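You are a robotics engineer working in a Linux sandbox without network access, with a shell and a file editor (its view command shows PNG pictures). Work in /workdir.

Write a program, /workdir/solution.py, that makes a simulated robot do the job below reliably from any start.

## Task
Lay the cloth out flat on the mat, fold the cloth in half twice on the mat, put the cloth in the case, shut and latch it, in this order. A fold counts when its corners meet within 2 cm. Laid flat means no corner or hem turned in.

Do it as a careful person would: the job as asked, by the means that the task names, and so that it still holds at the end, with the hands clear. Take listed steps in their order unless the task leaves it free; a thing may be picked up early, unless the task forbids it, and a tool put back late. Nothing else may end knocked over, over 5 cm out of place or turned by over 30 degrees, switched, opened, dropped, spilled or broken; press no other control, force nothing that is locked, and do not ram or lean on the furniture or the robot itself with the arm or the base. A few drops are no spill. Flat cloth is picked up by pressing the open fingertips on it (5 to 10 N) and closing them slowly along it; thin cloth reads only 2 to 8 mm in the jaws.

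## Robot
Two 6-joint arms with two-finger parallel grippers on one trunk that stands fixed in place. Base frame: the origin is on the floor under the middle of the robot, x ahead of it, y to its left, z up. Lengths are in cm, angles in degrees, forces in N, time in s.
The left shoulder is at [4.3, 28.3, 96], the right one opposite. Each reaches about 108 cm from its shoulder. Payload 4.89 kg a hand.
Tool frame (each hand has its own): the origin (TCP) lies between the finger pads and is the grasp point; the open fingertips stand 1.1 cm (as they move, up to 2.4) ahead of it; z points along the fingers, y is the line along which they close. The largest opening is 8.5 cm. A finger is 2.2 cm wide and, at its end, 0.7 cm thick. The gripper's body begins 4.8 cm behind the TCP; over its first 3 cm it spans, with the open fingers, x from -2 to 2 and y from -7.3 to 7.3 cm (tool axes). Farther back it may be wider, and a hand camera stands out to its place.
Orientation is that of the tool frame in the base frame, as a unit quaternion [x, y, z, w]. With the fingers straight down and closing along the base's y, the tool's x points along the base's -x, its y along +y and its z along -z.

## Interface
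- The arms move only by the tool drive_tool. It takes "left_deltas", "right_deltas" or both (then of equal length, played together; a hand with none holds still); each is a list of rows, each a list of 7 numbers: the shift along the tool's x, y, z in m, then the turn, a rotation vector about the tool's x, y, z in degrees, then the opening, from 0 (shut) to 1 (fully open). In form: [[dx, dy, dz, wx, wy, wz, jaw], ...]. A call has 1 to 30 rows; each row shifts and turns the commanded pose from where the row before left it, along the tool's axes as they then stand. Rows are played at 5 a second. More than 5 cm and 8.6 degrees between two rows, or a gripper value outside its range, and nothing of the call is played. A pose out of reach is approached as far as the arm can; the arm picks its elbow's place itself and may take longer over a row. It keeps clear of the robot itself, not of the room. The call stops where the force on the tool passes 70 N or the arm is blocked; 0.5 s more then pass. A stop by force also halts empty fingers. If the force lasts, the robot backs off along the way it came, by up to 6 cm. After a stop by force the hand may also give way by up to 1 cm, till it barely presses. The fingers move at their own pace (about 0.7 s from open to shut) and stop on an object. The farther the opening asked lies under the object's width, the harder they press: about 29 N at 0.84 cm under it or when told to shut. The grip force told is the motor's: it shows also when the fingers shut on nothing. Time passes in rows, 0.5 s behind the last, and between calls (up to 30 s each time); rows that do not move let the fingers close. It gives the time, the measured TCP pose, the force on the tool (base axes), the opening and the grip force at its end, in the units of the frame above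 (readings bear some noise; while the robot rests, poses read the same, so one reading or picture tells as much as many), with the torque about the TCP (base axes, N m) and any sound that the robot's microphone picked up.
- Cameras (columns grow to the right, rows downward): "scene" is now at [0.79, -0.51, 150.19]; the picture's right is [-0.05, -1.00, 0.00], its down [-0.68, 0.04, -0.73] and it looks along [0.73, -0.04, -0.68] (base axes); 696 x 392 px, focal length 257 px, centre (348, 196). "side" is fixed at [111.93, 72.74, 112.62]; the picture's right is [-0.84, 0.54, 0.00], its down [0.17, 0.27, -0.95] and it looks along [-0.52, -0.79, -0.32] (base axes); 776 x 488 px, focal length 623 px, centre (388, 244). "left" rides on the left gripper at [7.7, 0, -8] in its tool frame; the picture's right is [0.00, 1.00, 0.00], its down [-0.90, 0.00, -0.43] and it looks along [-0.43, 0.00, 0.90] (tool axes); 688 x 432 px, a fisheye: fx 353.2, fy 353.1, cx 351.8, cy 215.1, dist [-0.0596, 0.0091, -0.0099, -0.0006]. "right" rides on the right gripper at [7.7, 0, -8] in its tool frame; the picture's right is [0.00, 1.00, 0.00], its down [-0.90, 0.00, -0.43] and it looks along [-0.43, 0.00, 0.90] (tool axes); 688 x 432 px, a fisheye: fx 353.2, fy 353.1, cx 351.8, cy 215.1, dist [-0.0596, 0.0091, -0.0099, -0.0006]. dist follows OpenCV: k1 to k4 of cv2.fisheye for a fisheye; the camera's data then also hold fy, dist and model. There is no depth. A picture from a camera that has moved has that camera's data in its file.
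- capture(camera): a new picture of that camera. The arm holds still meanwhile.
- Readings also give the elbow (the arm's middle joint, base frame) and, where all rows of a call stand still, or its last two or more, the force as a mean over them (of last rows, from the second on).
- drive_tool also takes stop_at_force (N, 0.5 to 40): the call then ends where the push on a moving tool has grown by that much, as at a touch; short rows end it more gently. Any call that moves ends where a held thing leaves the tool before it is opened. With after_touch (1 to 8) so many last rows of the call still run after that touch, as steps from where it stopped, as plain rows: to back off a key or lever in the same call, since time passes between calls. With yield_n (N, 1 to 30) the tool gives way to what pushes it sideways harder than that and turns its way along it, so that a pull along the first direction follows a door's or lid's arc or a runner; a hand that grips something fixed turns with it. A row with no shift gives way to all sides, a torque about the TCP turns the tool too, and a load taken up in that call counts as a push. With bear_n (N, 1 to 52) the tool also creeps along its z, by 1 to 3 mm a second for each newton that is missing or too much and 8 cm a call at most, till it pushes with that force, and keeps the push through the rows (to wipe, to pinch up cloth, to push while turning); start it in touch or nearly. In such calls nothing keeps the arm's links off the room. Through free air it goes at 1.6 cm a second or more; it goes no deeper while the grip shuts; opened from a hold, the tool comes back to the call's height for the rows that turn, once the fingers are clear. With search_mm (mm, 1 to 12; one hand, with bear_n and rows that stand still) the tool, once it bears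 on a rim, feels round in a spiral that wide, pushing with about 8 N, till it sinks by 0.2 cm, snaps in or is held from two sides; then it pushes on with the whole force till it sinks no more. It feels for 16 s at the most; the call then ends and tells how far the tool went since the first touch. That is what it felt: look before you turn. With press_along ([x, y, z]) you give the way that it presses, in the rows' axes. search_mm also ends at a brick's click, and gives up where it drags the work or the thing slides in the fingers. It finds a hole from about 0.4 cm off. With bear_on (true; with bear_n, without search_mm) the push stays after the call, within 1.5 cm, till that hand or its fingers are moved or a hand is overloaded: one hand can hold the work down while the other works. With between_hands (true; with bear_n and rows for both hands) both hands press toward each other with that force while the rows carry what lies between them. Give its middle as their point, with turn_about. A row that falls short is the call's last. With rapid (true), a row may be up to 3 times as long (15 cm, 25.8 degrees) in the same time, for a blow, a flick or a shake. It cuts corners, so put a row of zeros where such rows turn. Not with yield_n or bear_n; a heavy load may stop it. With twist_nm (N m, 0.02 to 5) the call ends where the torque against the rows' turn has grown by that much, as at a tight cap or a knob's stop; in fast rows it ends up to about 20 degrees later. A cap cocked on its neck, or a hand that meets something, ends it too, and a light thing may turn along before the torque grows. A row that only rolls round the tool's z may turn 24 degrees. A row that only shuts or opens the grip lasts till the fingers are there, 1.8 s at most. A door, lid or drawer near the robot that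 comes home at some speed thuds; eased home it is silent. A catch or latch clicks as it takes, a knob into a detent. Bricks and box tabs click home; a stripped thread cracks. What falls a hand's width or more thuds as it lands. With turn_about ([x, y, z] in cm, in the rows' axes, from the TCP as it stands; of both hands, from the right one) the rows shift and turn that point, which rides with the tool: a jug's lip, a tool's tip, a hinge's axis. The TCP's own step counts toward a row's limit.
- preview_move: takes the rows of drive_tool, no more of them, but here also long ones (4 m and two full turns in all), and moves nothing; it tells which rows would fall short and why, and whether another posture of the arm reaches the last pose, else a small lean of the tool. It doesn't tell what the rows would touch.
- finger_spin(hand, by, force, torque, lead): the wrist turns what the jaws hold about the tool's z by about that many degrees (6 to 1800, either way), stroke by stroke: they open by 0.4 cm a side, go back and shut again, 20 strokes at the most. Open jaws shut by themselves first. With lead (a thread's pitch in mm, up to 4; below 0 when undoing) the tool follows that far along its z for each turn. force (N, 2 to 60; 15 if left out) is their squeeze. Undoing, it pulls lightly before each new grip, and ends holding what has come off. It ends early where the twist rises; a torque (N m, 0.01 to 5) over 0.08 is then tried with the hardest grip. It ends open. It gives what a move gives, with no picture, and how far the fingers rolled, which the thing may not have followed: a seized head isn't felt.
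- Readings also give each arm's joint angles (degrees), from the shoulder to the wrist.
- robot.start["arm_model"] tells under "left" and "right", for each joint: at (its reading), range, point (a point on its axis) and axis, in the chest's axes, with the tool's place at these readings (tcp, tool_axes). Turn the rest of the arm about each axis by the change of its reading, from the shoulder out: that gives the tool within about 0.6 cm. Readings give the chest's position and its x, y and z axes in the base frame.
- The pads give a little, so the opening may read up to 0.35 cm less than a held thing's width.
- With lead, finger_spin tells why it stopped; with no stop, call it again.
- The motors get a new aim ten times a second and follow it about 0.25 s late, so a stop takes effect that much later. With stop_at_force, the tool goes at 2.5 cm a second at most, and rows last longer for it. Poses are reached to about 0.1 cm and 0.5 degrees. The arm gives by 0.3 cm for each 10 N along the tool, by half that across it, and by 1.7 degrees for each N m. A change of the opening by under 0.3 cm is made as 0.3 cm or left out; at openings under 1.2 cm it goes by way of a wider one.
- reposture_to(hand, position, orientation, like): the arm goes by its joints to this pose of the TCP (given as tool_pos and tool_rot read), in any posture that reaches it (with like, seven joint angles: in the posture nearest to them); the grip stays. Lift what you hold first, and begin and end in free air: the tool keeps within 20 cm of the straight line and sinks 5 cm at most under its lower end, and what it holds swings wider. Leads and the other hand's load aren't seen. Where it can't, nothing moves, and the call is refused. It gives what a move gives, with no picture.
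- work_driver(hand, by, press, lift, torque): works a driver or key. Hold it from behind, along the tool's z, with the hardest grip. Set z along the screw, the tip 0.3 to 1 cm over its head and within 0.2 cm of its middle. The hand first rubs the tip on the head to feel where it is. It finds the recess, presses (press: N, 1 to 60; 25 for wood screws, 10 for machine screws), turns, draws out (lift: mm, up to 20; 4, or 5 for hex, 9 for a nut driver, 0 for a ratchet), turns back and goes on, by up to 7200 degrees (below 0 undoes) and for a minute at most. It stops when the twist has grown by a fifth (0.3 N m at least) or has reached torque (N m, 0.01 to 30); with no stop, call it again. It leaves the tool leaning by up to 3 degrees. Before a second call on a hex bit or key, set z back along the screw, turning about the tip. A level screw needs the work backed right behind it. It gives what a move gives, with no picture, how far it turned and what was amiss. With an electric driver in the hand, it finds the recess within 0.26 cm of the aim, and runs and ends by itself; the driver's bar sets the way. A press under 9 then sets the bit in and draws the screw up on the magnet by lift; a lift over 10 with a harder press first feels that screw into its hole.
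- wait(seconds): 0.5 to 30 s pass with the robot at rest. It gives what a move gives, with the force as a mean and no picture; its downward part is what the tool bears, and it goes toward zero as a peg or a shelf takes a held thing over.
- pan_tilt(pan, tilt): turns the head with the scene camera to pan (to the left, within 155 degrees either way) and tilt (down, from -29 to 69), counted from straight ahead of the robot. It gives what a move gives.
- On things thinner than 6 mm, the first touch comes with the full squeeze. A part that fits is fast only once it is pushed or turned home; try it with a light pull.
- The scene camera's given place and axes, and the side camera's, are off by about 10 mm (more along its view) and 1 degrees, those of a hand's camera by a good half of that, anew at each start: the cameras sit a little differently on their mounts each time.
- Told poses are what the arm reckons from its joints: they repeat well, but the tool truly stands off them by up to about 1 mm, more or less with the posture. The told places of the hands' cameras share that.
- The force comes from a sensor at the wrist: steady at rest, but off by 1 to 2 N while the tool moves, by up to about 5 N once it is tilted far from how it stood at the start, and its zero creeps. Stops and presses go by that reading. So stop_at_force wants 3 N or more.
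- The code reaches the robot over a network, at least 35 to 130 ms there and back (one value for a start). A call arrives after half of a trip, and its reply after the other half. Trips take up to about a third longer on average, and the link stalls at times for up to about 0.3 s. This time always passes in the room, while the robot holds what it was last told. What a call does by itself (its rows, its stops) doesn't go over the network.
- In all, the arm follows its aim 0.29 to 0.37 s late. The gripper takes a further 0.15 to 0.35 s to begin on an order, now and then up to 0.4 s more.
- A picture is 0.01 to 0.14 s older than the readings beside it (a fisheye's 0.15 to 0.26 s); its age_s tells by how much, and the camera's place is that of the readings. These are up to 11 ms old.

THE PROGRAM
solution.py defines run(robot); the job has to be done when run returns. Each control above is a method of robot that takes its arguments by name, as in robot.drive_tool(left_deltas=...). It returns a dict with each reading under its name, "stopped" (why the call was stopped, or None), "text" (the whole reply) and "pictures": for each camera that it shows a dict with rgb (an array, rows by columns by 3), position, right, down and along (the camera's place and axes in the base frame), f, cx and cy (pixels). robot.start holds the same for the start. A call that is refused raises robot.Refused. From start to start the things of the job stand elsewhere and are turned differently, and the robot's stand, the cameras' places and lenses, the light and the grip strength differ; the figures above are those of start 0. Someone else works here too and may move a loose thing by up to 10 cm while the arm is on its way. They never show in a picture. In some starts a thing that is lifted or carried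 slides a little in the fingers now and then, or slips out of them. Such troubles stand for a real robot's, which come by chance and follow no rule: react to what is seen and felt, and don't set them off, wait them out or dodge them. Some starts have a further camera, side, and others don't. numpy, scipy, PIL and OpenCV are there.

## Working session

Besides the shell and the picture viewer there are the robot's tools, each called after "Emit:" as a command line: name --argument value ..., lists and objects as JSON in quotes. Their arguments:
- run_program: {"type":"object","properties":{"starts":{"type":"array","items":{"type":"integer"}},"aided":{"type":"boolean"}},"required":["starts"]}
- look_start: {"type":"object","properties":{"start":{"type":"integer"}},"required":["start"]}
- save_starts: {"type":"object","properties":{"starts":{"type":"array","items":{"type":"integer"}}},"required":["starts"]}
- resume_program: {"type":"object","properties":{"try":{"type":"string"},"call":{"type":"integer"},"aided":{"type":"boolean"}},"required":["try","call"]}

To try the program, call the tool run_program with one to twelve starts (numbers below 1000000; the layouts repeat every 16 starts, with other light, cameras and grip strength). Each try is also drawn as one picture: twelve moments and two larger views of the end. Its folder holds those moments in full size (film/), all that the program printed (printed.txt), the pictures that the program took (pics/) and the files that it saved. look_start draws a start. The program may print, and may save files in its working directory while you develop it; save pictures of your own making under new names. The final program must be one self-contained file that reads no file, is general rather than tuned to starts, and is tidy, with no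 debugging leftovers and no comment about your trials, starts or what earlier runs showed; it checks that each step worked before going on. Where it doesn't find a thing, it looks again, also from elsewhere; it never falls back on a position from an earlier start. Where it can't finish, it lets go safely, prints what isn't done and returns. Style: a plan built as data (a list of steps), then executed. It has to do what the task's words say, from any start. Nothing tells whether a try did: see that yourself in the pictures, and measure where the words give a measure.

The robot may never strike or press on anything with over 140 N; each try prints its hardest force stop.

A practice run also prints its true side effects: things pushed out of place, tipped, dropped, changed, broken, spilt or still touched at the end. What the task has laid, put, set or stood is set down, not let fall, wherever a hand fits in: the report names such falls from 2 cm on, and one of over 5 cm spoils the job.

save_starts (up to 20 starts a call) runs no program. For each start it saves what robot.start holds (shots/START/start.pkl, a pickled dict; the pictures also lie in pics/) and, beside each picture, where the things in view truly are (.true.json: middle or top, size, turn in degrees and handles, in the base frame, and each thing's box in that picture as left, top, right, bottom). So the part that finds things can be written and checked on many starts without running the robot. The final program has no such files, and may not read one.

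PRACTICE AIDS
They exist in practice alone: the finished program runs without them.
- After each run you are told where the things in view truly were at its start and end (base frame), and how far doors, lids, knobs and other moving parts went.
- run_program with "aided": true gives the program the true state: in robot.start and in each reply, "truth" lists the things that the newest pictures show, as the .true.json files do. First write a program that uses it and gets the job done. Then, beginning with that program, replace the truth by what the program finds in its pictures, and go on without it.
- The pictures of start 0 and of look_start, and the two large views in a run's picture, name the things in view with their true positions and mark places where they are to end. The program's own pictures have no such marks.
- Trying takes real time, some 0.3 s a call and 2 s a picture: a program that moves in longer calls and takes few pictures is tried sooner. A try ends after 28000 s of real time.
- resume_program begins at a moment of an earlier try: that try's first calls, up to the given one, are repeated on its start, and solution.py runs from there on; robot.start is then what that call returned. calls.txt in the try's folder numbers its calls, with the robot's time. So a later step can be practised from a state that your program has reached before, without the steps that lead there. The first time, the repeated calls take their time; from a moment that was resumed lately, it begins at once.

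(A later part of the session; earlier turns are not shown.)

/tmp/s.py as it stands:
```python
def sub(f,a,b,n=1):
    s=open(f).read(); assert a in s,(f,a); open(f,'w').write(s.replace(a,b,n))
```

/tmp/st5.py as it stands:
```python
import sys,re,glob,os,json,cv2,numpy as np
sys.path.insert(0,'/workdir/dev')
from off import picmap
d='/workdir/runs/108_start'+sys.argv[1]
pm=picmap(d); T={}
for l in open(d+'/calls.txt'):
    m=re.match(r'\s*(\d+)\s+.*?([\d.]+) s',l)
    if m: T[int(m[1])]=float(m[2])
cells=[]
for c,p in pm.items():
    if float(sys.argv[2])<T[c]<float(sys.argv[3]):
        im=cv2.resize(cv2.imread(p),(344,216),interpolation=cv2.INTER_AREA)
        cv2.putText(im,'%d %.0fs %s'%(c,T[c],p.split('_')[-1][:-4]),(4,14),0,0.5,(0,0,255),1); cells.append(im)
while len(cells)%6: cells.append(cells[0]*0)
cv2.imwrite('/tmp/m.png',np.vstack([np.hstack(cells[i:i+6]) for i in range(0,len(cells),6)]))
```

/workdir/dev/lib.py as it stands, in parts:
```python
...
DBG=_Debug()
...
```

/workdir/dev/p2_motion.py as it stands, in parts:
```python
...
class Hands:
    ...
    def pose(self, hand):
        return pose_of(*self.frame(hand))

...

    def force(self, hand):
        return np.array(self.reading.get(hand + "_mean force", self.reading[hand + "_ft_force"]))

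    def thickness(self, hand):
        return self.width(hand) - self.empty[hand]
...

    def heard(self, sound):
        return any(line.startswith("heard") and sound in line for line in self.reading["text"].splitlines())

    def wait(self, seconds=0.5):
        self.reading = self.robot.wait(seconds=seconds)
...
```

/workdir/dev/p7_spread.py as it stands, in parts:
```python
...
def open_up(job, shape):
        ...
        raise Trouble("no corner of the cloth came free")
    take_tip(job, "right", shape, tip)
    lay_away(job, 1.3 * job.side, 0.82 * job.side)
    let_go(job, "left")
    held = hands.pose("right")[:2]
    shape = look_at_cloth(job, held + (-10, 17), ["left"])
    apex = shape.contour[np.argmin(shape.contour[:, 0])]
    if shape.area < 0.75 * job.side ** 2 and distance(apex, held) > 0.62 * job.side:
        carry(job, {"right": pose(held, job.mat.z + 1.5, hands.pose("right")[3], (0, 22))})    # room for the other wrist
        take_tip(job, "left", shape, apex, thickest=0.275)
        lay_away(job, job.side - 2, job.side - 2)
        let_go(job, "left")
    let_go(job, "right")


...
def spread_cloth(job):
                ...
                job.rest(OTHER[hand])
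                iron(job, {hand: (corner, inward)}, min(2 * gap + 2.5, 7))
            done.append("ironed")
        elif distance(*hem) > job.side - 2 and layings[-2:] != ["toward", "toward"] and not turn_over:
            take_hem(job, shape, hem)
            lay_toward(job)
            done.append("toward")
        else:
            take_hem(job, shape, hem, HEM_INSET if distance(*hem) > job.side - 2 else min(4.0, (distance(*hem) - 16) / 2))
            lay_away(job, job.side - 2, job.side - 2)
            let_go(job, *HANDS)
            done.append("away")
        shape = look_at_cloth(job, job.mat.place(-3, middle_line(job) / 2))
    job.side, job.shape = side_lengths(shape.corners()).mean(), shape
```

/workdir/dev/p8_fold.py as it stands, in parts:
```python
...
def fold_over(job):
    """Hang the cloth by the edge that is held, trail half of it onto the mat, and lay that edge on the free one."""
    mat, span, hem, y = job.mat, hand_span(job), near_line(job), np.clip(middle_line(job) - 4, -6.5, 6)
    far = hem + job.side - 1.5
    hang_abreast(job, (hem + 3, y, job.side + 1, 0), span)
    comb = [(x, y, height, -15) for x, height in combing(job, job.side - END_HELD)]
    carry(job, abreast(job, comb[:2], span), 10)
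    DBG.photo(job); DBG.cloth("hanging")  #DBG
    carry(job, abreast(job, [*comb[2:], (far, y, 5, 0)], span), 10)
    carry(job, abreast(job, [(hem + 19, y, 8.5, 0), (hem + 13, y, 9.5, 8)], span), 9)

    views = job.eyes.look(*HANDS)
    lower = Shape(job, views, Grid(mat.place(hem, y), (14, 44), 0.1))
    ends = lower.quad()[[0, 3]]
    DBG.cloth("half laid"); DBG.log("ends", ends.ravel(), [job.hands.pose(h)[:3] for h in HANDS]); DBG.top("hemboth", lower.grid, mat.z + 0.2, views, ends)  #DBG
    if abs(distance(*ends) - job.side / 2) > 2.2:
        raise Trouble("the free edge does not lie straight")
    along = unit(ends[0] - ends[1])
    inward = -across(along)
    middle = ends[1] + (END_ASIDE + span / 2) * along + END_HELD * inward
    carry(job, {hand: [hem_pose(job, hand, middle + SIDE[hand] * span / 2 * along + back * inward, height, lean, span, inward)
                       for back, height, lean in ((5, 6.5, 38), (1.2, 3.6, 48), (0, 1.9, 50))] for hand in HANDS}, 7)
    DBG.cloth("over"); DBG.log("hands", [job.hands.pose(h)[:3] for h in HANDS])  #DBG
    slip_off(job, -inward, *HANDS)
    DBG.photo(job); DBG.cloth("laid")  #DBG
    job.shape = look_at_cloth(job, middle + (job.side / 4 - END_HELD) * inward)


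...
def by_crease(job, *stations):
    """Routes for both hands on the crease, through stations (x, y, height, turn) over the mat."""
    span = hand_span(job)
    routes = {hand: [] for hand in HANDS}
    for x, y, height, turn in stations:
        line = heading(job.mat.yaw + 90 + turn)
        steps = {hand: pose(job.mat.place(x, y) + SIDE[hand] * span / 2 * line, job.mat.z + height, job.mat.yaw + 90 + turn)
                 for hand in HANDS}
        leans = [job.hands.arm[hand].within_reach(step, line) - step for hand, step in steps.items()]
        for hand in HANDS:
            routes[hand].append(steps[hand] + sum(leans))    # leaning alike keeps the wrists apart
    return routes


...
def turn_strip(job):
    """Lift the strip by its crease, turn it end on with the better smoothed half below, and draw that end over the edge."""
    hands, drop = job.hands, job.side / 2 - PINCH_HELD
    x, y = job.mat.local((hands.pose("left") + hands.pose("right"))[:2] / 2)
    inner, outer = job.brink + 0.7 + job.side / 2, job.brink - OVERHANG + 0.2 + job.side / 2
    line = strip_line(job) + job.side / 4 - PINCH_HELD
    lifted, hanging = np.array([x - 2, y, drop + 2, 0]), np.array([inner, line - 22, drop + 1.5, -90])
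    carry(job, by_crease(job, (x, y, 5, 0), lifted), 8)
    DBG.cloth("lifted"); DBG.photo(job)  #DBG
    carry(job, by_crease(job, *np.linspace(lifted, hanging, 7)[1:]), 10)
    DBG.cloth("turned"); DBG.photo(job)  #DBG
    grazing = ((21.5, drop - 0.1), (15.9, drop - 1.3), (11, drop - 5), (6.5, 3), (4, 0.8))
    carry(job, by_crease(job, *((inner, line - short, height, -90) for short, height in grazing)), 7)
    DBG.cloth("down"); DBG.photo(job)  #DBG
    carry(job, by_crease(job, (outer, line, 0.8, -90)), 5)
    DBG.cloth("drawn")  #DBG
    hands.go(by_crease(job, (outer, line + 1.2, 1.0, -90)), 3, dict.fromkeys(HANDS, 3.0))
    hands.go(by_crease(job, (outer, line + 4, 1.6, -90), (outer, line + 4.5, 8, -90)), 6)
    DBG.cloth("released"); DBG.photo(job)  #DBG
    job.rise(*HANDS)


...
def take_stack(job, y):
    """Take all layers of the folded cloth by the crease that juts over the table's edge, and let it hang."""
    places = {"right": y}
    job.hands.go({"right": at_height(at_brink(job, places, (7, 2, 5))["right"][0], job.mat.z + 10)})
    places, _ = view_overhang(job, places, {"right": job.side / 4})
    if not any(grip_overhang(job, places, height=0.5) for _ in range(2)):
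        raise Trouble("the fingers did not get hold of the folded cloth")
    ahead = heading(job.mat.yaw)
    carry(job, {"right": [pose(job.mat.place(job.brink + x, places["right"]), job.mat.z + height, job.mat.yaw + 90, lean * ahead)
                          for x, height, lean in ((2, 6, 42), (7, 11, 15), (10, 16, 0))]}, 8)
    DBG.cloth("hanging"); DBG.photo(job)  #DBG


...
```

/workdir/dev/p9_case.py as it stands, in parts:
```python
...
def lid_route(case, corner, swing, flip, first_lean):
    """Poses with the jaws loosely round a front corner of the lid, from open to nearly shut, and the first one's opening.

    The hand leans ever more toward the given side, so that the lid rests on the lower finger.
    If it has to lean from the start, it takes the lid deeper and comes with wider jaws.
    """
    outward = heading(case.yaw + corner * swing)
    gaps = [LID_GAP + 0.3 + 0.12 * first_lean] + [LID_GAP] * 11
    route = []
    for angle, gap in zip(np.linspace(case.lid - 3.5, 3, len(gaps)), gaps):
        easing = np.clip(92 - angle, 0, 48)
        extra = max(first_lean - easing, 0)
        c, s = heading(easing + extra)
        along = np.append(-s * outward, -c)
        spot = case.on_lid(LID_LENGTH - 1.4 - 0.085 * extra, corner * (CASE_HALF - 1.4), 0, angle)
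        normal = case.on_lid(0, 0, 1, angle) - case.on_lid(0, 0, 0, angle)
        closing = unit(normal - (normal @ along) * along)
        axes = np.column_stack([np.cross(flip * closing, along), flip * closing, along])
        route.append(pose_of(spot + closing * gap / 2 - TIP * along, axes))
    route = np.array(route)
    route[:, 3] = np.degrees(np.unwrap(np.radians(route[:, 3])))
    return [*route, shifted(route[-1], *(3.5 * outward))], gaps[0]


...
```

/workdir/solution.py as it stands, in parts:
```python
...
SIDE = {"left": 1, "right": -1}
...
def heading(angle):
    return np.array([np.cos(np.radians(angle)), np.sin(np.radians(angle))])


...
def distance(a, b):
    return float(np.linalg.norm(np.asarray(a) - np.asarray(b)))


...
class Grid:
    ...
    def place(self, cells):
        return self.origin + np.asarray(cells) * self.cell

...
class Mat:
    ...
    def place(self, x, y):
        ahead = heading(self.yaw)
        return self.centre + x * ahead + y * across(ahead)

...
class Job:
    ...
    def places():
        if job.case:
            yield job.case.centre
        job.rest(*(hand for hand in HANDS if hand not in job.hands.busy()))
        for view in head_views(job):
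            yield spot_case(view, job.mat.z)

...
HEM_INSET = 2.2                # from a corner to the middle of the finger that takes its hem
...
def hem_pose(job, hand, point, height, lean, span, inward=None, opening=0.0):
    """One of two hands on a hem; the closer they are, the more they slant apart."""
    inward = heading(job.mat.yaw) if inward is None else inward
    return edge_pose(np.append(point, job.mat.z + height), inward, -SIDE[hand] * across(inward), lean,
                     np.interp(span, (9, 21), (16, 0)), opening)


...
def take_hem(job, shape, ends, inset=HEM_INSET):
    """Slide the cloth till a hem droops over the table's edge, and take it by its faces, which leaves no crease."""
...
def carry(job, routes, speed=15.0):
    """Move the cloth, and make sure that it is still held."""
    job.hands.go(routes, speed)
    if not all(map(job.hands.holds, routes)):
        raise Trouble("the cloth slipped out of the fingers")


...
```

```bash
cd /workdir/dev; python3 - <<'EOF'
exec(open('/tmp/s.py').read())
sub('p2_motion.py','''    def force(self, hand):
        return np.array(self.reading.get(hand + "_mean force", self.reading[hand + "_ft_force"]))

''','''    def force(self, hand):  #DBG
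        return np.array(self.reading.get(hand + "_mean force", self.reading[hand + "_ft_force"]))  #DBG
  #DBG
''')
sub('p2_motion.py','''    def heard(self, sound):
        return any(line.startswith("heard") and sound in line for line in self.reading["text"].splitlines())

''','''    def heard(self, sound):  #DBG
        return any(line.startswith("heard") and sound in line for line in self.reading["text"].splitlines())  #DBG
  #DBG
''')
sub('p7_spread.py','''        carry(job, {"right": pose(held, job.mat.z + 1.5, hands.pose("right")[3], (0, 22))})    # room for the other wrist
''','''        aslant = pose(held, job.mat.z + 1.5, hands.pose("right")[3], (0, 22))    # room for the other wrist
        carry(job, {"right": aslant})
''')
sub('p7_spread.py','''            take_hem(job, shape, hem, HEM_INSET if distance(*hem) > job.side - 2 else min(4.0, (distance(*hem) - 16) / 2))
''','''            length = distance(*hem)
            take_hem(job, shape, hem, HEM_INSET if length > job.side - 2 else min(4.0, (length - 16) / 2))
''')
sub('p8_fold.py','''[hem_pose(job, hand, middle + SIDE[hand] * span / 2 * along + back * inward, height, lean, span, inward)
''','''[hem_pose(job, hand, middle + SIDE[hand] * span / 2 * along + back * inward,
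                                height, lean, span, inward)
''')
sub('p8_fold.py','''        line = heading(job.mat.yaw + 90 + turn)
        steps = {hand: pose(job.mat.place(x, y) + SIDE[hand] * span / 2 * line, job.mat.z + height, job.mat.yaw + 90 + turn)
''','''        yaw = job.mat.yaw + 90 + turn
        line = heading(yaw)
        steps = {hand: pose(job.mat.place(x, y) + SIDE[hand] * span / 2 * line, job.mat.z + height, yaw)
''')
sub('p8_fold.py','"""Lift the strip by its crease, turn it end on with the better smoothed half below, and draw that end over the edge."""','"""Lift the strip by its crease, turn it end on with the smoother half below, and draw that end over the edge."""')
sub('p8_fold.py','''[pose(job.mat.place(job.brink + x, places["right"]), job.mat.z + height, job.mat.yaw + 90, lean * ahead)
''','''[pose(job.mat.place(job.brink + x, places["right"]), job.mat.z + height,
                               job.mat.yaw + 90, lean * ahead)
''')
sub('p9_case.py','''"""Poses with the jaws loosely round a front corner of the lid, from open to nearly shut, and the first one's opening.''','''"""Poses with the jaws loosely round a front corner of the lid, from open to nearly shut, and the first opening.''')
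EOF
python3 build.py final; cd ..; diff final_v1.py solution.py | head -120; python3 -c "import solution; print('ok')"; python3 dev/lint.py; cp solution.py final_v2.py
```

```text
210,212d209
<     def force(self, hand):
<         return np.array(self.reading.get(hand + "_mean force", self.reading[hand + "_ft_force"]))
< 
222,224d218
<     def heard(self, sound):
<         return any(line.startswith("heard") and sound in line for line in self.reading["text"].splitlines())
< 
651c645
< MOST_SECONDS = 3000            # after so long the cloth is not laid out anew
---
> MOST_SECONDS = 3400            # after so long the cloth is not laid out anew
954c948
< def corners_meet(job, shape, index):
---
> def corners_meet(job, shape, index, most):
957c951
<     Layers that have shifted lengthen the sides that meet there, and blunt that corner.
---
>     Layers that have shifted blunt that corner and lengthen the sides that meet there, which may grow by the given most.
963c957
<     return square and longer.max() < 1.3 and gaps[index] < 0.95
---
>     return square and longer.max() < most and gaps[index] < 0.95
1332c1326,1327
<         carry(job, {"right": pose(held, job.mat.z + 1.5, hands.pose("right")[3], (0, 22))})    # room for the other wrist
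---
>         aslant = pose(held, job.mat.z + 1.5, hands.pose("right")[3], (0, 22))    # room for the other wrist
>         carry(job, {"right": aslant})
1395c1390,1391
<             take_hem(job, shape, hem, HEM_INSET if distance(*hem) > job.side - 2 else min(4.0, (distance(*hem) - 16) / 2))
---
>             length = distance(*hem)
>             take_hem(job, shape, hem, HEM_INSET if length > job.side - 2 else min(4.0, (length - 16) / 2))
1409c1405
< END_ASIDE = 1.4                # and how far from its hems the right ones do
---
> END_ASIDE = 1.15               # and how far from its hems the right ones do; stowing shifts that half back
1434c1430,1431
<     carry(job, {hand: [hem_pose(job, hand, middle + SIDE[hand] * span / 2 * along + back * inward, height, lean, span, inward)
---
>     carry(job, {hand: [hem_pose(job, hand, middle + SIDE[hand] * span / 2 * along + back * inward,
>                                 height, lean, span, inward)
1480,1481c1477,1479
<         line = heading(job.mat.yaw + 90 + turn)
<         steps = {hand: pose(job.mat.place(x, y) + SIDE[hand] * span / 2 * line, job.mat.z + height, job.mat.yaw + 90 + turn)
---
>         yaw = job.mat.yaw + 90 + turn
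>         line = heading(yaw)
>         steps = {hand: pose(job.mat.place(x, y) + SIDE[hand] * span / 2 * line, job.mat.z + height, yaw)
1509c1507
<     """Lift the strip by its crease, turn it end on with the better smoothed half below, and draw that end over the edge."""
---
>     """Lift the strip by its crease, turn it end on with the smoother half below, and draw that end over the edge."""
1535c1533
<     if not corners_meet(job, job.shape, 3) or job.mat.overhang(job.shape.contour).max() > 0.6:
---
>     if not corners_meet(job, job.shape, 3, 1.3) or job.mat.overhang(job.shape.contour).max() > 0.6:
1588c1586,1587
<     carry(job, {"right": [pose(job.mat.place(job.brink + x, places["right"]), job.mat.z + height, job.mat.yaw + 90, lean * ahead)
---
>     carry(job, {"right": [pose(job.mat.place(job.brink + x, places["right"]), job.mat.z + height,
>                                job.mat.yaw + 90, lean * ahead)
1625c1624
<     if not corners_meet(job, shape, 1):
---
>     if not corners_meet(job, shape, 1, 1.6):
1720c1719
<     """Poses with the jaws loosely round a front corner of the lid, from open to nearly shut, and the first one's opening.
---
>     """Poses with the jaws loosely round a front corner of the lid, from open to nearly shut, and the first opening.
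ok
unused local self in busy
unused local first in play
unused local moments in trace
unused local y in find_brink
unused local self in box_corners
unused local self in lid_surface
unused local points in case_misfit
unused local z in rise
unused local near in survey_brink
unused local lids in find_case
unused local within in tip_near
unused local box in quad
unused local self in gaps
unused local turn in look_at_cloth
unused local size in look_closely
unused local views in look_closely
unused local sunk in close_grips
unused local sway in close_grips
unused local height in stances
unused local line in stances
unused local job in at_brink
unused local stations in at_brink
unused local span in at_brink
unused local y in at_brink
unused local shape in take_hem
unused local inward in take_hem
unused local line in take_hem
unused local way in genexpr
unused local way in slip_off
unused local job in abreast
unused local stations in abreast
unused local span in abreast
unused local pull in pull_taut
unused local job in combing
unused local square in blunt_corners
unused local shape in halves
unused local point in halves
unused local length in halves
unused local span in by_crease
unused local x in by_crease
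unused local y in by_crease
unused local height in by_crease
unused local line in by_crease
unused local ahead in take_stack
unused local wall in carrying_route
unused local front in carrying_route
unused local flip in carrying_route
unused globals set()
long lines []
```

Emit:
run_program --starts '[211,212,213,214,216,217,218,219,220,221,222,223]'

```text
start 211: the program ran to its end; ended at 1911 s after 828 calls; force stops 0; side effects: none; picture: runs/109_start211/film.png
truly, at the start (base frame, cm): cloth middle [74.4, 31.6, 76.1], its own corners [[80.6, 36.8, 74.7], [79.5, 27.3, 74.1], [65.2, 19.8, 74.1], [75.7, 40.2, 74.1]], 32% lying open; mat top [81.0, 0.0, 74.2], turned -90.0 degrees; case top [85.6, -29.1, 74.5], turned 127.0 degrees; case lid middle [74.8, -37.1, 88.6], turned to 112.0 degrees (shut 0.0, open 112.0); case middle [85.9, -28.9, 77.0], turned 127.0 degrees; case latch middle [94.6, -22.4, 78.6], turned to 75.0 degrees (shut 0.0, open 75.0)
truly, at the end (base frame, cm): cloth middle [85.0, -30.0, 74.8], its own corners [[94.1, -31.0, 75.2], [93.2, -32.2, 74.8], [94.1, -31.4, 74.5], [93.9, -31.4, 75.1]], 27% lying open; mat top [81.0, 0.0, 74.2], turned -90.0 degrees; case top [84.8, -30.2, 74.5], turned 127.0 degrees
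truly, parts that move: case lid turns from 0 (shut) to 112 (open) degrees: 112 at the start, -0 to 112 on the way, -0 at the end; case latch turns from 0 (shut) to 75 (open) degrees: 75 at the start, 0.1 to 75 on the way, 0.1 at the end
75 s, done: find the mat.
80 s, done: find the table's edge.
173 s, done: make room on the mat.
435 s, done: lay the cloth out flat.
496 s, done: fold the cloth once.
560 s, setback in 'fold the cloth again': the corners do not meet on the mat.
762 s, setback in 'lay the cloth out flat': the cloth slipped out of the fingers.
1535 s, done: lay the cloth out flat.
1596 s, done: fold the cloth once.
1661 s, done: fold the cloth again.
1752 s, done: put the cloth in the case.
1834 s, done: put the case back.
1869 s, done: shut the lid.
1906 s, done: latch the lid.
1910 s, done: bring the hands clear.

start 212: the program ran to its end; ended at 878 s after 409 calls; force stops 0; side effects: none; picture: runs/109_start212/film.png
truly, at the start (base frame, cm): cloth middle [83.0, 31.4, 76.2], its own corners [[91.4, 34.3, 74.1], [85.6, 25.7, 74.1], [73.8, 33.6, 74.1], [87.7, 32.7, 74.2]], 25% lying open; mat top [81.0, 0.0, 74.2], turned -90.0 degrees; case top [87.0, -20.8, 74.6], turned 162.0 degrees; case lid middle [82.9, -33.5, 88.6], turned to 112.0 degrees (shut 0.0, open 112.0)
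truly, at the end (base frame, cm): cloth middle [86.3, -21.5, 74.9], its own corners [[94.8, -18.2, 74.6], [94.6, -18.8, 74.8], [95.1, -18.4, 75.0], [95.2, -19.4, 75.8]], 27% lying open; mat top [81.0, 0.0, 74.2], turned -90.0 degrees; case top [87.1, -20.7, 74.6], turned 162.0 degrees
truly, parts that move: case lid turns from 0 (shut) to 112 (open) degrees: 112 at the start, -0 to 112 on the way, -0 at the end; case latch turns from 0 (shut) to 75 (open) degrees: 75 at the start, 0.1 to 75 on the way, 0.1 at the end
73 s, done: find the mat.
77 s, done: find the table's edge.
140 s, done: make room on the mat.
544 s, done: lay the cloth out flat.
602 s, done: fold the cloth once.
664 s, done: fold the cloth again.
754 s, done: put the cloth in the case.
806 s, done: put the case back.
838 s, done: shut the lid.
873 s, done: latch the lid.
878 s, done: bring the hands clear.

start 213: the program ran to its end; ended at 2795 s after 1270 calls; force stops 0; side effects: none; picture: runs/109_start213/film.png
truly, at the start (base frame, cm): cloth middle [83.2, 34.0, 75.6], its own corners [[90.8, 39.0, 74.1], [88.7, 31.2, 74.1], [74.1, 25.0, 74.1], [86.0, 38.8, 79.0]], 30% lying open; mat top [86.0, 0.0, 74.2], turned -90.0 degrees; case top [76.9, -27.3, 74.5], turned 7.0 degrees; case lid middle [75.2, -14.4, 88.9], turned to 112.0 degrees (shut 0.0, open 112.0); case middle [77.0, -27.8, 77.0], turned 7.0 degrees; case latch middle [78.4, -38.6, 78.4], turned to 75.0 degrees (shut 0.0, open 75.0)
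truly, at the end (base frame, cm): cloth middle [76.6, -27.7, 74.8], its own corners [[71.8, -35.6, 74.5], [71.8, -35.7, 74.6], [72.0, -35.7, 75.1], [71.3, -34.6, 75.0]], 27% lying open; mat top [86.0, 0.0, 74.2], turned -90.0 degrees; case top [77.0, -27.3, 74.5], turned 8.0 degrees; case latch middle [78.3, -37.1, 79.4], turned to 0.1 degrees (shut 0.0, open 75.0)
truly, parts that move: case lid turns from 0 (shut) to 112 (open) degrees: 112 at the start, -0 to 112 on the way, -0 at the end; case latch turns from 0 (shut) to 75 (open) degrees: 75 at the start, 0.1 to 75 on the way, 0.1 at the end
75 s, done: find the mat.
80 s, done: find the table's edge.
150 s, done: make room on the mat.
364 s, done: lay the cloth out flat.
430 s, done: fold the cloth once.
471 s, setback in 'fold the cloth again': the free edge does not lie straight.
671 s, setback in 'lay the cloth out flat': the cloth slipped out of the fingers.
1397 s, done: lay the cloth out flat.
1457 s, done: fold the cloth once.
1522 s, done: fold the cloth again.
1613 s, setback in 'put the cloth in the case': the cloth has come unfolded in the case.
1888 s, setback in 'lay the cloth out flat': the fingers did not get hold of the hem.
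2393 s, done: lay the cloth out flat.
2454 s, done: fold the cloth once.
2518 s, done: fold the cloth again.
2612 s, done: put the cloth in the case.
2726 s, done: put the case back.
2758 s, done: shut the lid.
2791 s, done: latch the lid.
2795 s, done: bring the hands clear.

start 214: the program ran to its end; ended at 692 s after 336 calls; force stops 0; side effects: none; picture: runs/109_start214/film.png
truly, at the start (base frame, cm): cloth middle [70.9, 32.8, 75.3], its own corners [[79.5, 38.9, 74.1], [77.7, 30.1, 74.1], [61.1, 26.6, 74.1], [67.7, 40.5, 74.1]], 36% lying open; mat top [81.0, 0.0, 74.2], turned -90.0 degrees; case top [71.0, -45.6, 74.4], turned -7.0 degrees; case lid middle [72.7, -32.5, 88.7], turned to 112.0 degrees (shut 0.0, open 112.0); case middle [70.9, -46.0, 76.9], turned -7.0 degrees
truly, at the end (base frame, cm): cloth middle [71.2, -45.6, 74.6], its own corners [[64.2, -51.6, 74.5], [64.3, -51.4, 74.6], [64.4, -51.9, 74.7], [64.0, -50.6, 74.7]], 27% lying open; mat top [81.0, 0.0, 74.2], turned -90.0 degrees; case top [71.3, -45.6, 74.4], turned -6.0 degrees; case lid middle [71.3, -45.6, 80.0], turned to -0.0 degrees (shut 0.0, open 112.0); case latch middle [70.3, -55.3, 79.4], turned to -0.0 degrees (shut 0.0, open 75.0); case middle [71.3, -46.0, 76.9], turned -6.0 degrees
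truly, parts that move: case lid turns from 0 (shut) to 112 (open) degrees: 112 at the start, -0 to 112 on the way, -0 at the end; case latch turns from 0 (shut) to 75 (open) degrees: 75 at the start, -0 to 75 on the way, -0 at the end
73 s, done: find the mat.
78 s, done: find the table's edge.
142 s, done: make room on the mat.
347 s, done: lay the cloth out flat.
408 s, done: fold the cloth once.
472 s, done: fold the cloth again.
566 s, done: put the cloth in the case.
624 s, done: put the case back.
655 s, done: shut the lid.
689 s, done: latch the lid.
692 s, done: bring the hands clear.

start 216: the program ran to its end; ended at 2969 s after 1318 calls; force stops 8, the hardest at 96 N; side effects: none; picture: runs/109_start216/film.png
truly, at the start (base frame, cm): cloth middle [77.4, 27.5, 76.2], its own corners [[83.9, 32.8, 74.1], [81.8, 24.0, 74.1], [68.4, 17.9, 75.0], [79.1, 25.1, 77.7]], 27% lying open; mat top [81.0, -5.0, 74.2], turned -90.0 degrees; case top [80.8, -37.5, 74.4], turned 84.0 degrees; case lid middle [67.7, -36.2, 88.7], turned to 112.0 degrees (shut 0.0, open 112.0); case middle [81.2, -37.5, 76.9], turned 84.0 degrees; case latch middle [92.1, -38.6, 78.4], turned to 75.0 degrees (shut 0.0, open 75.0)
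truly, at the end (base frame, cm): cloth middle [80.4, -37.0, 74.7], its own corners [[85.5, -44.8, 75.2], [84.6, -45.0, 75.4], [85.3, -44.4, 74.7], [85.3, -44.4, 74.8]], 27% lying open; mat top [81.0, -5.0, 74.2], turned -90.0 degrees; case top [81.1, -37.4, 74.4], turned 84.0 degrees
truly, parts that move: case lid turns from 0 (shut) to 112 (open) degrees: 112 at the start, -0 to 112 on the way, -0 at the end; case latch turns from 0 (shut) to 75 (open) degrees: 75 at the start, 74.9 to 75 on the way, 75 at the end
 out flat.
1423 s, done: fold the cloth once.
1486 s, done: fold the cloth again.
1575 s, setback in 'put the cloth in the case': the cloth has come unfolded in the case.
1944 s, done: lay the cloth out flat.
2002 s, done: fold the cloth once.
2055 s, setback in 'fold the cloth again': the corners do not meet on the mat.
2496 s, done: lay the cloth out flat.
2554 s, done: fold the cloth once.
2617 s, done: fold the cloth again.
2712 s, done: put the cloth in the case.
2758 s, done: put the case back.
2794 s, setback in 'shut the lid': the lid is not shut.
2812 s, setback in 'shut the lid': the case has been moved.
2832 s, setback in 'shut the lid': a hand did not get through (stopped in row 28 (right hand): the force on the tool passed its limit at 76 N (the readings are from after the stop); the commanded pose is now the measured one).
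2852 s, setback in 'shut the lid': a hand did not get through (stopped in row 28 (right hand): the force on the tool passed its limit at 96 N (the readings are from after the stop); the commanded pose is now the measured one).
2871 s, setback in 'shut the lid': a hand did not get through (stopped in row 27 (right hand): the force on the tool passed its limit at 70 N (the readings are from after the stop); the commanded pose is now the measured one).
2890 s, setback in 'shut the lid': a hand did not get through (stopped in row 27 (right hand): the force on the tool passed its limit at 70 N (the readings are from after the stop); the commanded pose is now the measured one).
2908 s, setback in 'shut the lid': a hand did not get through (stopped in row 20 (right hand): the force on the tool passed its limit at 70 N (the readings are from after the stop); the commanded pose is now the measured one).
2926 s, setback in 'shut the lid': a hand did not get through (stopped in row 20 (right hand): the force on the tool passed its limit at 70 N (the readings are from after the stop); the commanded pose is now the measured one).
2945 s, setback in 'shut the lid': a hand did not get through (stopped in row 27 (right hand): the force on the tool passed its limit at 70 N (the readings are from after the stop); the commanded pose is now the measured one).
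2964 s, setback in 'shut the lid': a hand did not get through (stopped in row 27 (right hand): the force on the tool passed its limit at 70 N (the readings are from after the stop); the commanded pose is now the measured one).
Not done: shut the lid; latch the lid; bring the hands clear.

start 217: the program ran to its end; ended at 782 s after 378 calls; force stops 0; side effects: none; picture: runs/109_start217/film.png
truly, at the start (base frame, cm): cloth middle [74.1, 30.3, 75.8], its own corners [[79.9, 36.4, 74.1], [78.1, 28.0, 74.1], [64.4, 23.9, 74.1], [77.8, 30.4, 77.0]], 24% lying open; mat top [81.0, 0.0, 74.2], turned -90.0 degrees; case top [87.2, -32.0, 74.4], turned 165.0 degrees; case lid middle [83.7, -44.7, 88.7], turned to 112.0 degrees (shut 0.0, open 112.0); case middle [87.3, -31.6, 76.9], turned 165.0 degrees; case latch middle [90.2, -21.1, 78.4], turned to 75.0 degrees (shut 0.0, open 75.0)
truly, at the end (base frame, cm): cloth middle [88.1, -32.0, 74.7], its own corners [[96.1, -27.2, 74.9], [96.1, -28.1, 74.9], [95.8, -27.3, 74.5], [95.9, -27.3, 74.6]], 27% lying open; mat top [81.0, 0.0, 74.2], turned -90.0 degrees; case top [87.5, -32.2, 74.4], turned 164.0 degrees
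truly, parts that move: case lid turns from 0 (shut) to 112 (open) degrees: 112 at the start, -0 to 112 on the way, -0 at the end; case latch turns from 0 (shut) to 75 (open) degrees: 75 at the start, 0.1 to 75 on the way, 0.1 at the end
73 s, done: find the mat.
78 s, done: find the table's edge.
194 s, done: make room on the mat.
453 s, done: lay the cloth out flat.
508 s, done: fold the cloth once.
571 s, done: fold the cloth again.
664 s, done: put the cloth in the case.
712 s, done: put the case back.
743 s, done: shut the lid.
778 s, done: latch the lid.
782 s, done: bring the hands clear.

start 218: the program ran to its end; ended at 826 s after 354 calls; force stops 3, the hardest at 70 N; side effects: none; picture: runs/109_start218/film.png
truly, at the start (base frame, cm): cloth middle [83.7, 31.1, 75.6], its own corners [[92.5, 33.9, 74.1], [86.7, 26.6, 74.1], [75.5, 31.5, 74.1], [88.8, 34.6, 78.2]], 25% lying open; mat top [86.0, -5.0, 74.2], turned -90.0 degrees; case top [84.8, -29.1, 74.5], turned -41.0 degrees; case latch middle [77.4, -37.7, 78.4], turned to 75.0 degrees (shut 0.0, open 75.0); case lid middle [93.4, -19.3, 88.9], turned to 112.0 degrees (shut 0.0, open 112.0); case middle [84.5, -29.5, 77.0], turned -41.0 degrees
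truly, at the end (base frame, cm): cloth middle [90.2, 5.6, 75.9], its own corners [[97.8, -4.0, 74.7], [85.2, 5.2, 74.3], [86.5, -1.4, 74.3], [88.2, 2.0, 74.3]], 26% lying open; mat top [86.0, -5.0, 74.2], turned -90.0 degrees; case top [80.9, -50.0, 74.4], turned 179.0 degrees; case lid middle [80.8, -63.2, 88.7], turned to 112.0 degrees (shut 0.0, open 112.0)
truly, parts that move: case latch turns from 0 (shut) to 75 (open) degrees: 75 at the start, 75 to 75 on the way, 75 at the end; case lid turns from 0 (shut) to 112 (open) degrees: 112 at the start, 112 to 112 on the way, 112 at the end
77 s, done: find the mat.
82 s, done: find the table's edge.
149 s, done: make room on the mat.
329 s, setback in 'lay the cloth out flat': a hand did not get through (stopped in row 7 (right hand): the held thing left the tool; the commanded pose is now the measured one).
414 s, setback in 'lay the cloth out flat': the cloth slipped out of the fingers.
508 s, setback in 'lay the cloth out flat': the cloth slipped out of the fingers.
552 s, setback in 'lay the cloth out flat': the cloth slipped out of the fingers.
596 s, setback in 'lay the cloth out flat': the cloth slipped out of the fingers.
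632 s, setback in 'lay the cloth out flat': a hand did not get through (stopped in row 10 (left hand): the force on the tool passed its limit at 70 N (the readings are from after the stop); the commanded pose is now the measured one).
677 s, setback in 'lay the cloth out flat': the cloth slipped out of the fingers.
713 s, setback in 'lay the cloth out flat': a hand did not get through (stopped in row 10 (left hand): the force on the tool passed its limit at 70 N (the readings are from after the stop); the commanded pose is now the measured one).
778 s, setback in 'lay the cloth out flat': a hand did not get through (stopped in row 16 (left hand): the force on the tool passed its limit at 70 N (the readings are from after the stop); the commanded pose is now the measured one).
821 s, setback in 'lay the cloth out flat': the cloth slipped out of the fingers.
Not done: lay the cloth out flat; fold the cloth once; fold the cloth again; put the cloth in the case; put the case back; shut the lid; latch the lid; bring the hands clear.

start 219: the program ran to its end; ended at 3106 s after 1426 calls; force stops 0; side effects: none; picture: runs/109_start219/film.png
truly, at the start (base frame, cm): cloth middle [75.0, 27.9, 76.1], its own corners [[82.7, 29.2, 74.1], [76.8, 21.7, 74.1], [63.8, 25.1, 74.1], [79.9, 31.3, 76.6]], 25% lying open; mat top [81.0, -10.0, 74.2], turned -90.0 degrees; case top [81.8, -32.0, 74.5], turned -122.0 degrees; case latch middle [72.2, -26.1, 78.6], turned to 75.0 degrees (shut 0.0, open 75.0)
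truly, at the end (base frame, cm): cloth middle [82.1, -33.3, 74.8], its own corners [[81.8, -23.9, 74.7], [81.7, -23.9, 75.5], [81.2, -24.2, 75.5], [82.4, -24.7, 75.3]], 28% lying open; mat top [81.0, -10.0, 74.2], turned -90.0 degrees; case top [81.3, -33.6, 74.5], turned -127.0 degrees; case latch middle [73.5, -27.8, 79.5], turned to -0.0 degrees (shut 0.0, open 75.0)
truly, parts that move: case latch turns from 0 (shut) to 75 (open) degrees: 75 at the start, -0 to 75 on the way, -0 at the end; case lid turns from 0 (shut) to 112 (open) degrees: 112 at the start, -0 to 112 on the way, -0 at the end
74 s, done: find the mat.
79 s, done: find the table's edge.
136 s, done: make room on the mat.
436 s, done: lay the cloth out flat.
502 s, done: fold the cloth once.
541 s, setback in 'fold the cloth again': the free edge does not lie straight.
723 s, setback in 'lay the cloth out flat': no corner of the cloth came free.
1198 s, done: lay the cloth out flat.
1258 s, done: fold the cloth once.
1310 s, setback in 'fold the cloth again': the corners do not meet on the mat.
1807 s, done: lay the cloth out flat.
1859 s, done: fold the cloth once.
1912 s, setback in 'fold the cloth again': the corners do not meet on the mat.
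2723 s, done: lay the cloth out flat.
2782 s, done: fold the cloth once.
2844 s, done: fold the cloth again.
2934 s, done: put the cloth in the case.
3038 s, done: put the case back.
3070 s, done: shut the lid.
3102 s, done: latch the lid.
3106 s, done: bring the hands clear.

start 220: the program ran to its end; ended at 701 s after 338 calls; force stops 0; side effects: none; picture: runs/109_start220/film.png
truly, at the start (base frame, cm): cloth middle [78.6, 44.6, 75.5], its own corners [[86.8, 51.6, 74.1], [85.9, 42.9, 74.1], [70.4, 36.5, 74.1], [73.7, 42.1, 76.8]], 34% lying open; mat top [81.0, 10.0, 74.2], turned -90.0 degrees; case top [74.2, -32.3, 74.4], turned 1.0 degrees; case lid middle [74.1, -19.1, 88.7], turned to 112.0 degrees (shut 0.0, open 112.0); case middle [74.2, -32.7, 76.9], turned 1.0 degrees; case latch middle [74.3, -43.6, 78.4], turned to 75.0 degrees (shut 0.0, open 75.0)
truly, at the end (base frame, cm): cloth middle [74.0, -31.7, 74.7], its own corners [[67.5, -38.4, 74.5], [67.3, -38.3, 74.5], [67.3, -37.5, 74.7], [67.7, -37.9, 74.7]], 28% lying open; mat top [81.0, 10.0, 74.2], turned -90.0 degrees; case top [74.4, -31.9, 74.4], turned 1.0 degrees; case latch middle [74.5, -41.6, 79.4], turned to 0.1 degrees (shut 0.0, open 75.0); case lid middle [74.4, -31.9, 80.0], turned to -0.0 degrees (shut 0.0, open 112.0)
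truly, parts that move: case lid turns from 0 (shut) to 112 (open) degrees: 112 at the start, -0 to 112 on the way, -0 at the end; case latch turns from 0 (shut) to 75 (open) degrees: 75 at the start, 0.1 to 75 on the way, 0.1 at the end
75 s, done: find the mat.
80 s, done: find the table's edge.
149 s, done: make room on the mat.
358 s, done: lay the cloth out flat.
418 s, done: fold the cloth once.
481 s, done: fold the cloth again.
571 s, done: put the cloth in the case.
633 s, done: put the case back.
665 s, done: shut the lid.
698 s, done: latch the lid.
701 s, done: bring the hands clear.

start 221: the program ran to its end; ended at 777 s after 363 calls; force stops 0; side effects: none; picture: runs/109_start221/film.png
truly, at the start (base frame, cm): cloth middle [74.0, 31.8, 75.4], its own corners [[84.4, 34.7, 74.1], [79.0, 27.6, 74.1], [64.0, 29.5, 74.1], [64.3, 37.8, 74.1]], 32% lying open; mat top [81.0, 0.0, 74.2], turned -90.0 degrees; case top [83.9, -28.5, 74.5], turned 61.0 degrees; case lid middle [72.2, -22.3, 88.8], turned to 112.0 degrees (shut 0.0, open 112.0); case middle [84.3, -28.7, 77.0], turned 61.0 degrees; case latch middle [93.8, -34.0, 78.5], turned to 75.0 degrees (shut 0.0, open 75.0)
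truly, at the end (base frame, cm): cloth middle [83.7, -28.1, 74.8], its own corners [[85.9, -36.9, 74.5], [85.7, -36.9, 74.5], [85.4, -37.0, 74.7], [86.1, -37.1, 74.7]], 27% lying open; mat top [81.0, 0.0, 74.2], turned -90.0 degrees; case top [84.0, -28.5, 74.5], turned 62.0 degrees
truly, parts that move: case lid turns from 0 (shut) to 112 (open) degrees: 112 at the start, -0 to 112 on the way, -0 at the end; case latch turns from 0 (shut) to 75 (open) degrees: 75 at the start, 0.1 to 75 on the way, 0.1 at the end
73 s, done: find the mat.
78 s, done: find the table's edge.
161 s, done: make room on the mat.
415 s, done: lay the cloth out flat.
474 s, done: fold the cloth once.
538 s, done: fold the cloth again.
629 s, done: put the cloth in the case.
705 s, done: put the case back.
738 s, done: shut the lid.
772 s, done: latch the lid.
776 s, done: bring the hands clear.

start 222: the program ran to its end; ended at 760 s after 352 calls; force stops 0; side effects: none; picture: runs/109_start222/film.png
truly, at the start (base frame, cm): cloth middle [72.5, 32.8, 75.9], its own corners [[80.3, 36.0, 74.1], [75.8, 27.7, 74.1], [62.0, 31.1, 74.1], [76.9, 37.2, 74.2]], 25% lying open; mat top [81.0, 0.0, 74.2], turned -90.0 degrees; case top [82.7, -41.7, 74.4], turned -64.0 degrees
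truly, at the end (base frame, cm): cloth middle [83.0, -42.2, 74.7], its own corners [[74.4, -38.7, 74.5], [74.6, -38.8, 74.6], [74.5, -39.2, 74.7], [74.8, -38.4, 74.7]], 27% lying open; mat top [81.0, 0.0, 74.2], turned -90.0 degrees; case top [82.8, -41.9, 74.4], turned -63.0 degrees; case latch middle [74.1, -46.3, 79.4], turned to 0.1 degrees (shut 0.0, open 75.0)
truly, parts that move: case latch turns from 0 (shut) to 75 (open) degrees: 75 at the start, 0.1 to 75 on the way, 0.1 at the end; case lid turns from 0 (shut) to 112 (open) degrees: 112 at the start, -0 to 112 on the way, -0 at the end
74 s, done: find the mat.
79 s, done: find the table's edge.
142 s, done: make room on the mat.
409 s, done: lay the cloth out flat.
471 s, done: fold the cloth once.
535 s, done: fold the cloth again.
630 s, done: put the cloth in the case.
684 s, done: put the case back.
720 s, done: shut the lid.
756 s, done: latch the lid.
760 s, done: bring the hands clear.

start 223: the program ran to its end; ended at 897 s after 407 calls; force stops 0; side effects: none; picture: runs/109_start223/film.png
truly, at the start (base frame, cm): cloth middle [77.6, 24.7, 75.8], its own corners [[86.8, 28.7, 75.1], [82.0, 20.3, 74.1], [68.1, 23.5, 74.1], [77.4, 31.8, 77.8]], 26% lying open; mat top [81.0, -10.0, 74.2], turned -90.0 degrees; case top [80.7, -30.2, 74.6], turned 136.0 degrees; case lid middle [71.5, -39.8, 88.7], turned to 112.0 degrees (shut 0.0, open 112.0); case middle [81.0, -29.9, 77.1], turned 136.0 degrees; case latch middle [88.6, -22.2, 78.6], turned to 75.0 degrees (shut 0.0, open 75.0)
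truly, at the end (base frame, cm): cloth middle [80.4, -30.2, 74.9], its own corners [[89.8, -31.5, 74.6], [89.5, -31.5, 74.9], [89.6, -30.6, 74.8], [89.1, -31.6, 75.4]], 27% lying open; mat top [81.0, -10.0, 74.2], turned -90.0 degrees; case top [80.9, -30.2, 74.6], turned 135.0 degrees
truly, parts that move: case lid turns from 0 (shut) to 112 (open) degrees: 112 at the start, -0 to 112 on the way, -0 at the end; case latch turns from 0 (shut) to 75 (open) degrees: 75 at the start, 0.1 to 75 on the way, 0.1 at the end
76 s, done: find the mat.
80 s, done: find the table's edge.
144 s, done: make room on the mat.
529 s, done: lay the cloth out flat.
588 s, done: fold the cloth once.
652 s, done: fold the cloth again.
748 s, done: put the cloth in the case.
825 s, done: put the case back.
857 s, done: shut the lid.
892 s, done: latch the lid.
897 s, done: bring the hands clear.
```

```bash
cd /workdir; sed -i 's/108_start/109_start/' /tmp/st5.py; python3 /tmp/st5.py 216 2750 2875; sed -n 140,363p dev/p3_vision.py
```

```text
    def from_above(self, grid, z, layer=None):
        """What the camera sees in each cell of a grid at level z."""
        where = self.pixels(grid.at_level(z)).astype(np.float32)
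        return cv2.remap(self.kinds if layer is None else layer, where, None, cv2.INTER_NEAREST)


class Eyes:
    """The cameras, with what has been learnt of their tint and their mounts."""

    def __init__(self, robot, hands):
        self.robot, self.hands = robot, hands
        self.cast = {}
        self.error = {camera: np.zeros(6) for camera in (*HANDS, "scene")}

    def look(self, *cameras):
        self.hands.wait()
        views = []
        for camera in cameras:
            picture = self.robot.capture(camera=camera)["pictures"][camera]
            view = View(camera, picture, self.hands.frame(camera)[1] if camera in HANDS else None)
            view.mount(self.error[camera])
            if self.cast.get(camera) is None:
                self.cast[camera] = colour_cast(view)
            view.kinds = classify(picture["rgb"], 0 if self.cast[camera] is None else self.cast[camera])
            DBG.view(view)  #DBG
            views.append(view)
        return views


# ---------------------------------------------------------------- the mat

MAT_THICKNESS = 0.2


@dataclass
class Mat:
    centre: np.ndarray
    yaw: float
    size: np.ndarray
    z: float

    def local(self, points):
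        ahead = heading(self.yaw)
        return (points - self.centre) @ np.column_stack([ahead, across(ahead)])

    def place(self, x, y):
        ahead = heading(self.yaw)
        return self.centre + x * ahead + y * across(ahead)

    def overhang(self, points):
        return (np.abs(self.local(points)) - self.size / 2).max(axis=-1)


def spot_mat(view):
    """The mat's rough place in the head camera's picture, or None."""
    grid = Grid((88, 0), (70, 160), 0.5)
    blue = view.from_above(grid, TABLE_GUESS) == MAT
    blue = largest_patch(cv2.morphologyEx(blue.astype(np.uint8), cv2.MORPH_OPEN, np.ones((5, 5))))
    if blue.sum() * grid.cell ** 2 < 350:
        return None
    centre, size, yaw = cv2.minAreaRect(grid.points[blue].astype(np.float32))
    return Mat(np.array(centre), wrap(yaw, 90), np.full(2, max(size)), TABLE_GUESS)


def mat_edge_pixels(view, mat):
    """Pixels on the boundary between the mat and the bare table."""
    ratios, _ = chroma(view.picture["rgb"])
    blueness = ratios[..., 1] - ratios[..., 0]
    is_mat, is_table = view.kinds == MAT, view.kinds == TABLE
    if not is_mat.any() or not is_table.any():
        return np.zeros((0, 2))
    level = (np.median(blueness[is_mat]) + np.median(blueness[is_table])) / 2
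    bluer = blueness > level
    solid = [~grown(~mask, 2) for mask in (is_mat, is_table, view.kinds == OTHER_THING)]
    edge = bluer & grown(~bluer, 1) & grown(solid[0], 5) & grown(solid[1], 6)
    edge &= ~grown(solid[2] | (view.kinds >= YELLOW), 6)
    pixels = np.argwhere(edge)[::3, ::-1].astype(float)
    if len(pixels):
        pixels = pixels[np.abs(mat.overhang(view.shadow(view.rays(pixels), mat.z))) < 6]
    return pixels


def calibrate(views, mat):
    """Fit the mat and both hand cameras' mount errors to the mat's edges in many views."""
    edges = [(view, mat_edge_pixels(view, mat)) for view in views]
    edges = [(view, pixels) for view, pixels in edges if len(pixels) > 30]
    if any(sum(view.camera == hand for view, _ in edges) < 3 for hand in HANDS):
        raise Trouble("the mat's edges do not show in enough pictures")

    def unpack(values):
        return Mat(values[:2], values[2], values[3:5], mat.z), dict(zip(HANDS, values[5:].reshape(2, 6)))

    def misfit(values):
        fitted, errors = unpack(values)
        gaps = [0.3 * values[5:]]
        for view, pixels in edges:
            view.mount(errors[view.camera])
            gaps.append(fitted.overhang(view.shadow(view.rays(pixels), mat.z)))
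        return np.concatenate(gaps)

    values = np.concatenate([mat.centre, [mat.yaw], mat.size, np.zeros(12)])
    for scale in (1.0, 0.15):
        fit = least_squares(misfit, values, loss="cauchy", f_scale=scale, max_nfev=25)
        values = fit.x
    DBG.log("calib", np.round(values, 2), "med", np.round(np.median(np.abs(fit.fun)), 3), [len(p) for _, p in edges])  #DBG
    if np.median(np.abs(fit.fun)) > 0.2:
        raise Trouble("the pictures of the mat do not agree")
    return unpack(values)


def find_brink(views, mat):
    """Where the table ends toward the robot, as an x in the mat's axes."""
    xs = -mat.size[0] / 2 - np.arange(1, 20, 0.1)
    lines = np.array([[np.append(mat.place(x, y), mat.z - MAT_THICKNESS) for x in xs] for y in range(-25, 26)])
    ends = []
    for view in views:
        for kinds in cv2.remap(view.kinds, view.pixels(lines).astype(np.float32), None, cv2.INTER_NEAREST):
            end = np.argmax(kinds != TABLE)
            if end > 0 and (kinds[end:end + 20] == OTHER_THING).all():
                ends.append(xs[end])
    agreeing = np.abs(np.subtract.outer(ends, ends)) < 0.4
    DBG.log("brink", np.percentile(ends or [0], [10, 30, 50, 70, 90]), len(ends), agreeing.sum(axis=1).max(initial=0))  #DBG
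    if agreeing.sum(axis=1).max(initial=0) < 25:
        raise Trouble("the table's edge does not show")
    return float(np.median(np.array(ends)[agreeing[agreeing.sum(axis=1).argmax()]]))


# ---------------------------------------------------------------- the case

CASE_HALF = 9.3                # half the outer width of the square box
CASE_HEIGHT = 5.8
HINGE_BACK = 9.5               # hinge axis behind the box's middle
LID_LENGTH = 18.9
LID_OPEN = 112.0
LATCH_FRONT = 9.9              # latch pivot ahead of the box's middle
LATCH_HEIGHT = 3.8
LATCH_LENGTH = 2.5


@dataclass
class Case:
    centre: np.ndarray
    yaw: float                 # the way that its latch faces
    z: float
    lid: float = LID_OPEN

    def place(self, front, left=0.0, up=0.0):
        ahead = heading(self.yaw)
        return np.append(self.centre + front * ahead + left * across(ahead), self.z + up)

    def on_lid(self, out, left=0.0, above=0.0, angle=None):
        """A point so far out from the hinge and so far off the lid's outer face."""
        c, s = heading(self.lid if angle is None else angle)
        return self.place(out * c - above * s - HINGE_BACK, left, CASE_HEIGHT + out * s + above * c)

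    def box_corners(self):
        return np.array([self.place(a * CASE_HALF, b * CASE_HALF, up)
                         for a in (-1, 1) for b in (-1, 1) for up in (0, CASE_HEIGHT)])

    def lid_corners(self, ceiling):
        """The corners of as much of the lid as lies under a given level."""
        length = min(LID_LENGTH, (ceiling - self.z - CASE_HEIGHT) / max(heading(self.lid)[1], 0.01))
        return np.array([self.on_lid(out, side * CASE_HALF, above)
                         for out in (0, length) for side in (-1, 1) for above in (0, 0.25)])

    def lid_surface(self):
        """Points all over the lid, to keep the arm clear of."""
        return np.array([self.on_lid(out, left) for out in np.linspace(0, LID_LENGTH + 1, 9)
                         for left in np.linspace(-CASE_HALF, CASE_HALF, 9)])


def case_outline(view):
    """Rays to the case's outline, but for the stretches where something hides it."""
    teal = largest_patch(cv2.morphologyEx((view.kinds == TEAL).astype(np.uint8), cv2.MORPH_CLOSE, np.ones((7, 7))))
    cells = outline(teal)[::3]
    dark = np.asarray(view.picture["rgb"]).max(axis=2) < 62
    hidden = (view.kinds == YELLOW) | ~grown(~(dark & (view.kinds == OTHER_THING)), 2)
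    hidden[[0, -1]] = hidden[:, [0, -1]] = True
    cells = cells[~grown(hidden, 7)[tuple(cells.T)]]
    rays = view.rays(cells[:, ::-1]) if len(cells) > 20 else np.zeros((0, 3))
    return rays[rays[:, 2] < -0.3 * np.linalg.norm(rays, axis=1)]


def case_misfit(case, outlines):
    """How far each point of the seen outlines lies from the outline that this case would have."""
    gaps = []
    for view, rays in outlines:
        parts = case.box_corners(), case.lid_corners(view.position[2] - 1)
        points = view.shadow(rays, case.z)
        gap = np.min([outside_hull(points, view.shadow(part - view.position, case.z)) for part in parts], axis=0)
        gaps.append(gap * rays[:, 2] / np.linalg.norm(rays, axis=1))
    return np.concatenate(gaps)


def fit_case(views, guesses, free_lid=False):
    """The case whose outline suits the views best, and the share of outline that it explains."""
    outlines = [(view, case_outline(view)) for view in views]
    outlines = [(view, rays) for view, rays in outlines if len(rays) > 20]
    if not outlines:
        return guesses[0], 0.0

    def refine(guess, scale):
        def unpack(values):
            return replace(guess, centre=values[:2], yaw=values[2], lid=values[3] if free_lid else guess.lid)

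        start = [*guess.centre, guess.yaw] + [guess.lid] * free_lid
        fit = least_squares(lambda values: case_misfit(unpack(values), outlines), start, loss="cauchy",
                            f_scale=scale, max_nfev=15, x_scale=[1, 1, 4, 4][:len(start)])
        return unpack(fit.x), float(np.mean(np.abs(fit.fun) < 0.5))

    return max((refine(refine(guess, 2.0)[0], 0.3) for guess in guesses), key=lambda result: result[1])


def spot_case(view, z):
    """The rough middle of the case in the head camera's picture, or None."""
    grid = Grid((88, 0), (70, 180), 0.5)
    teal = largest_patch(view.from_above(grid, z + CASE_HEIGHT / 2) == TEAL)
    if teal.sum() * grid.cell ** 2 < 80:
        return None
    points = grid.points[teal]
    span = np.linalg.norm(points - view.position[:2], axis=1)
    return points[span < span.min() + 22].mean(axis=0)
```

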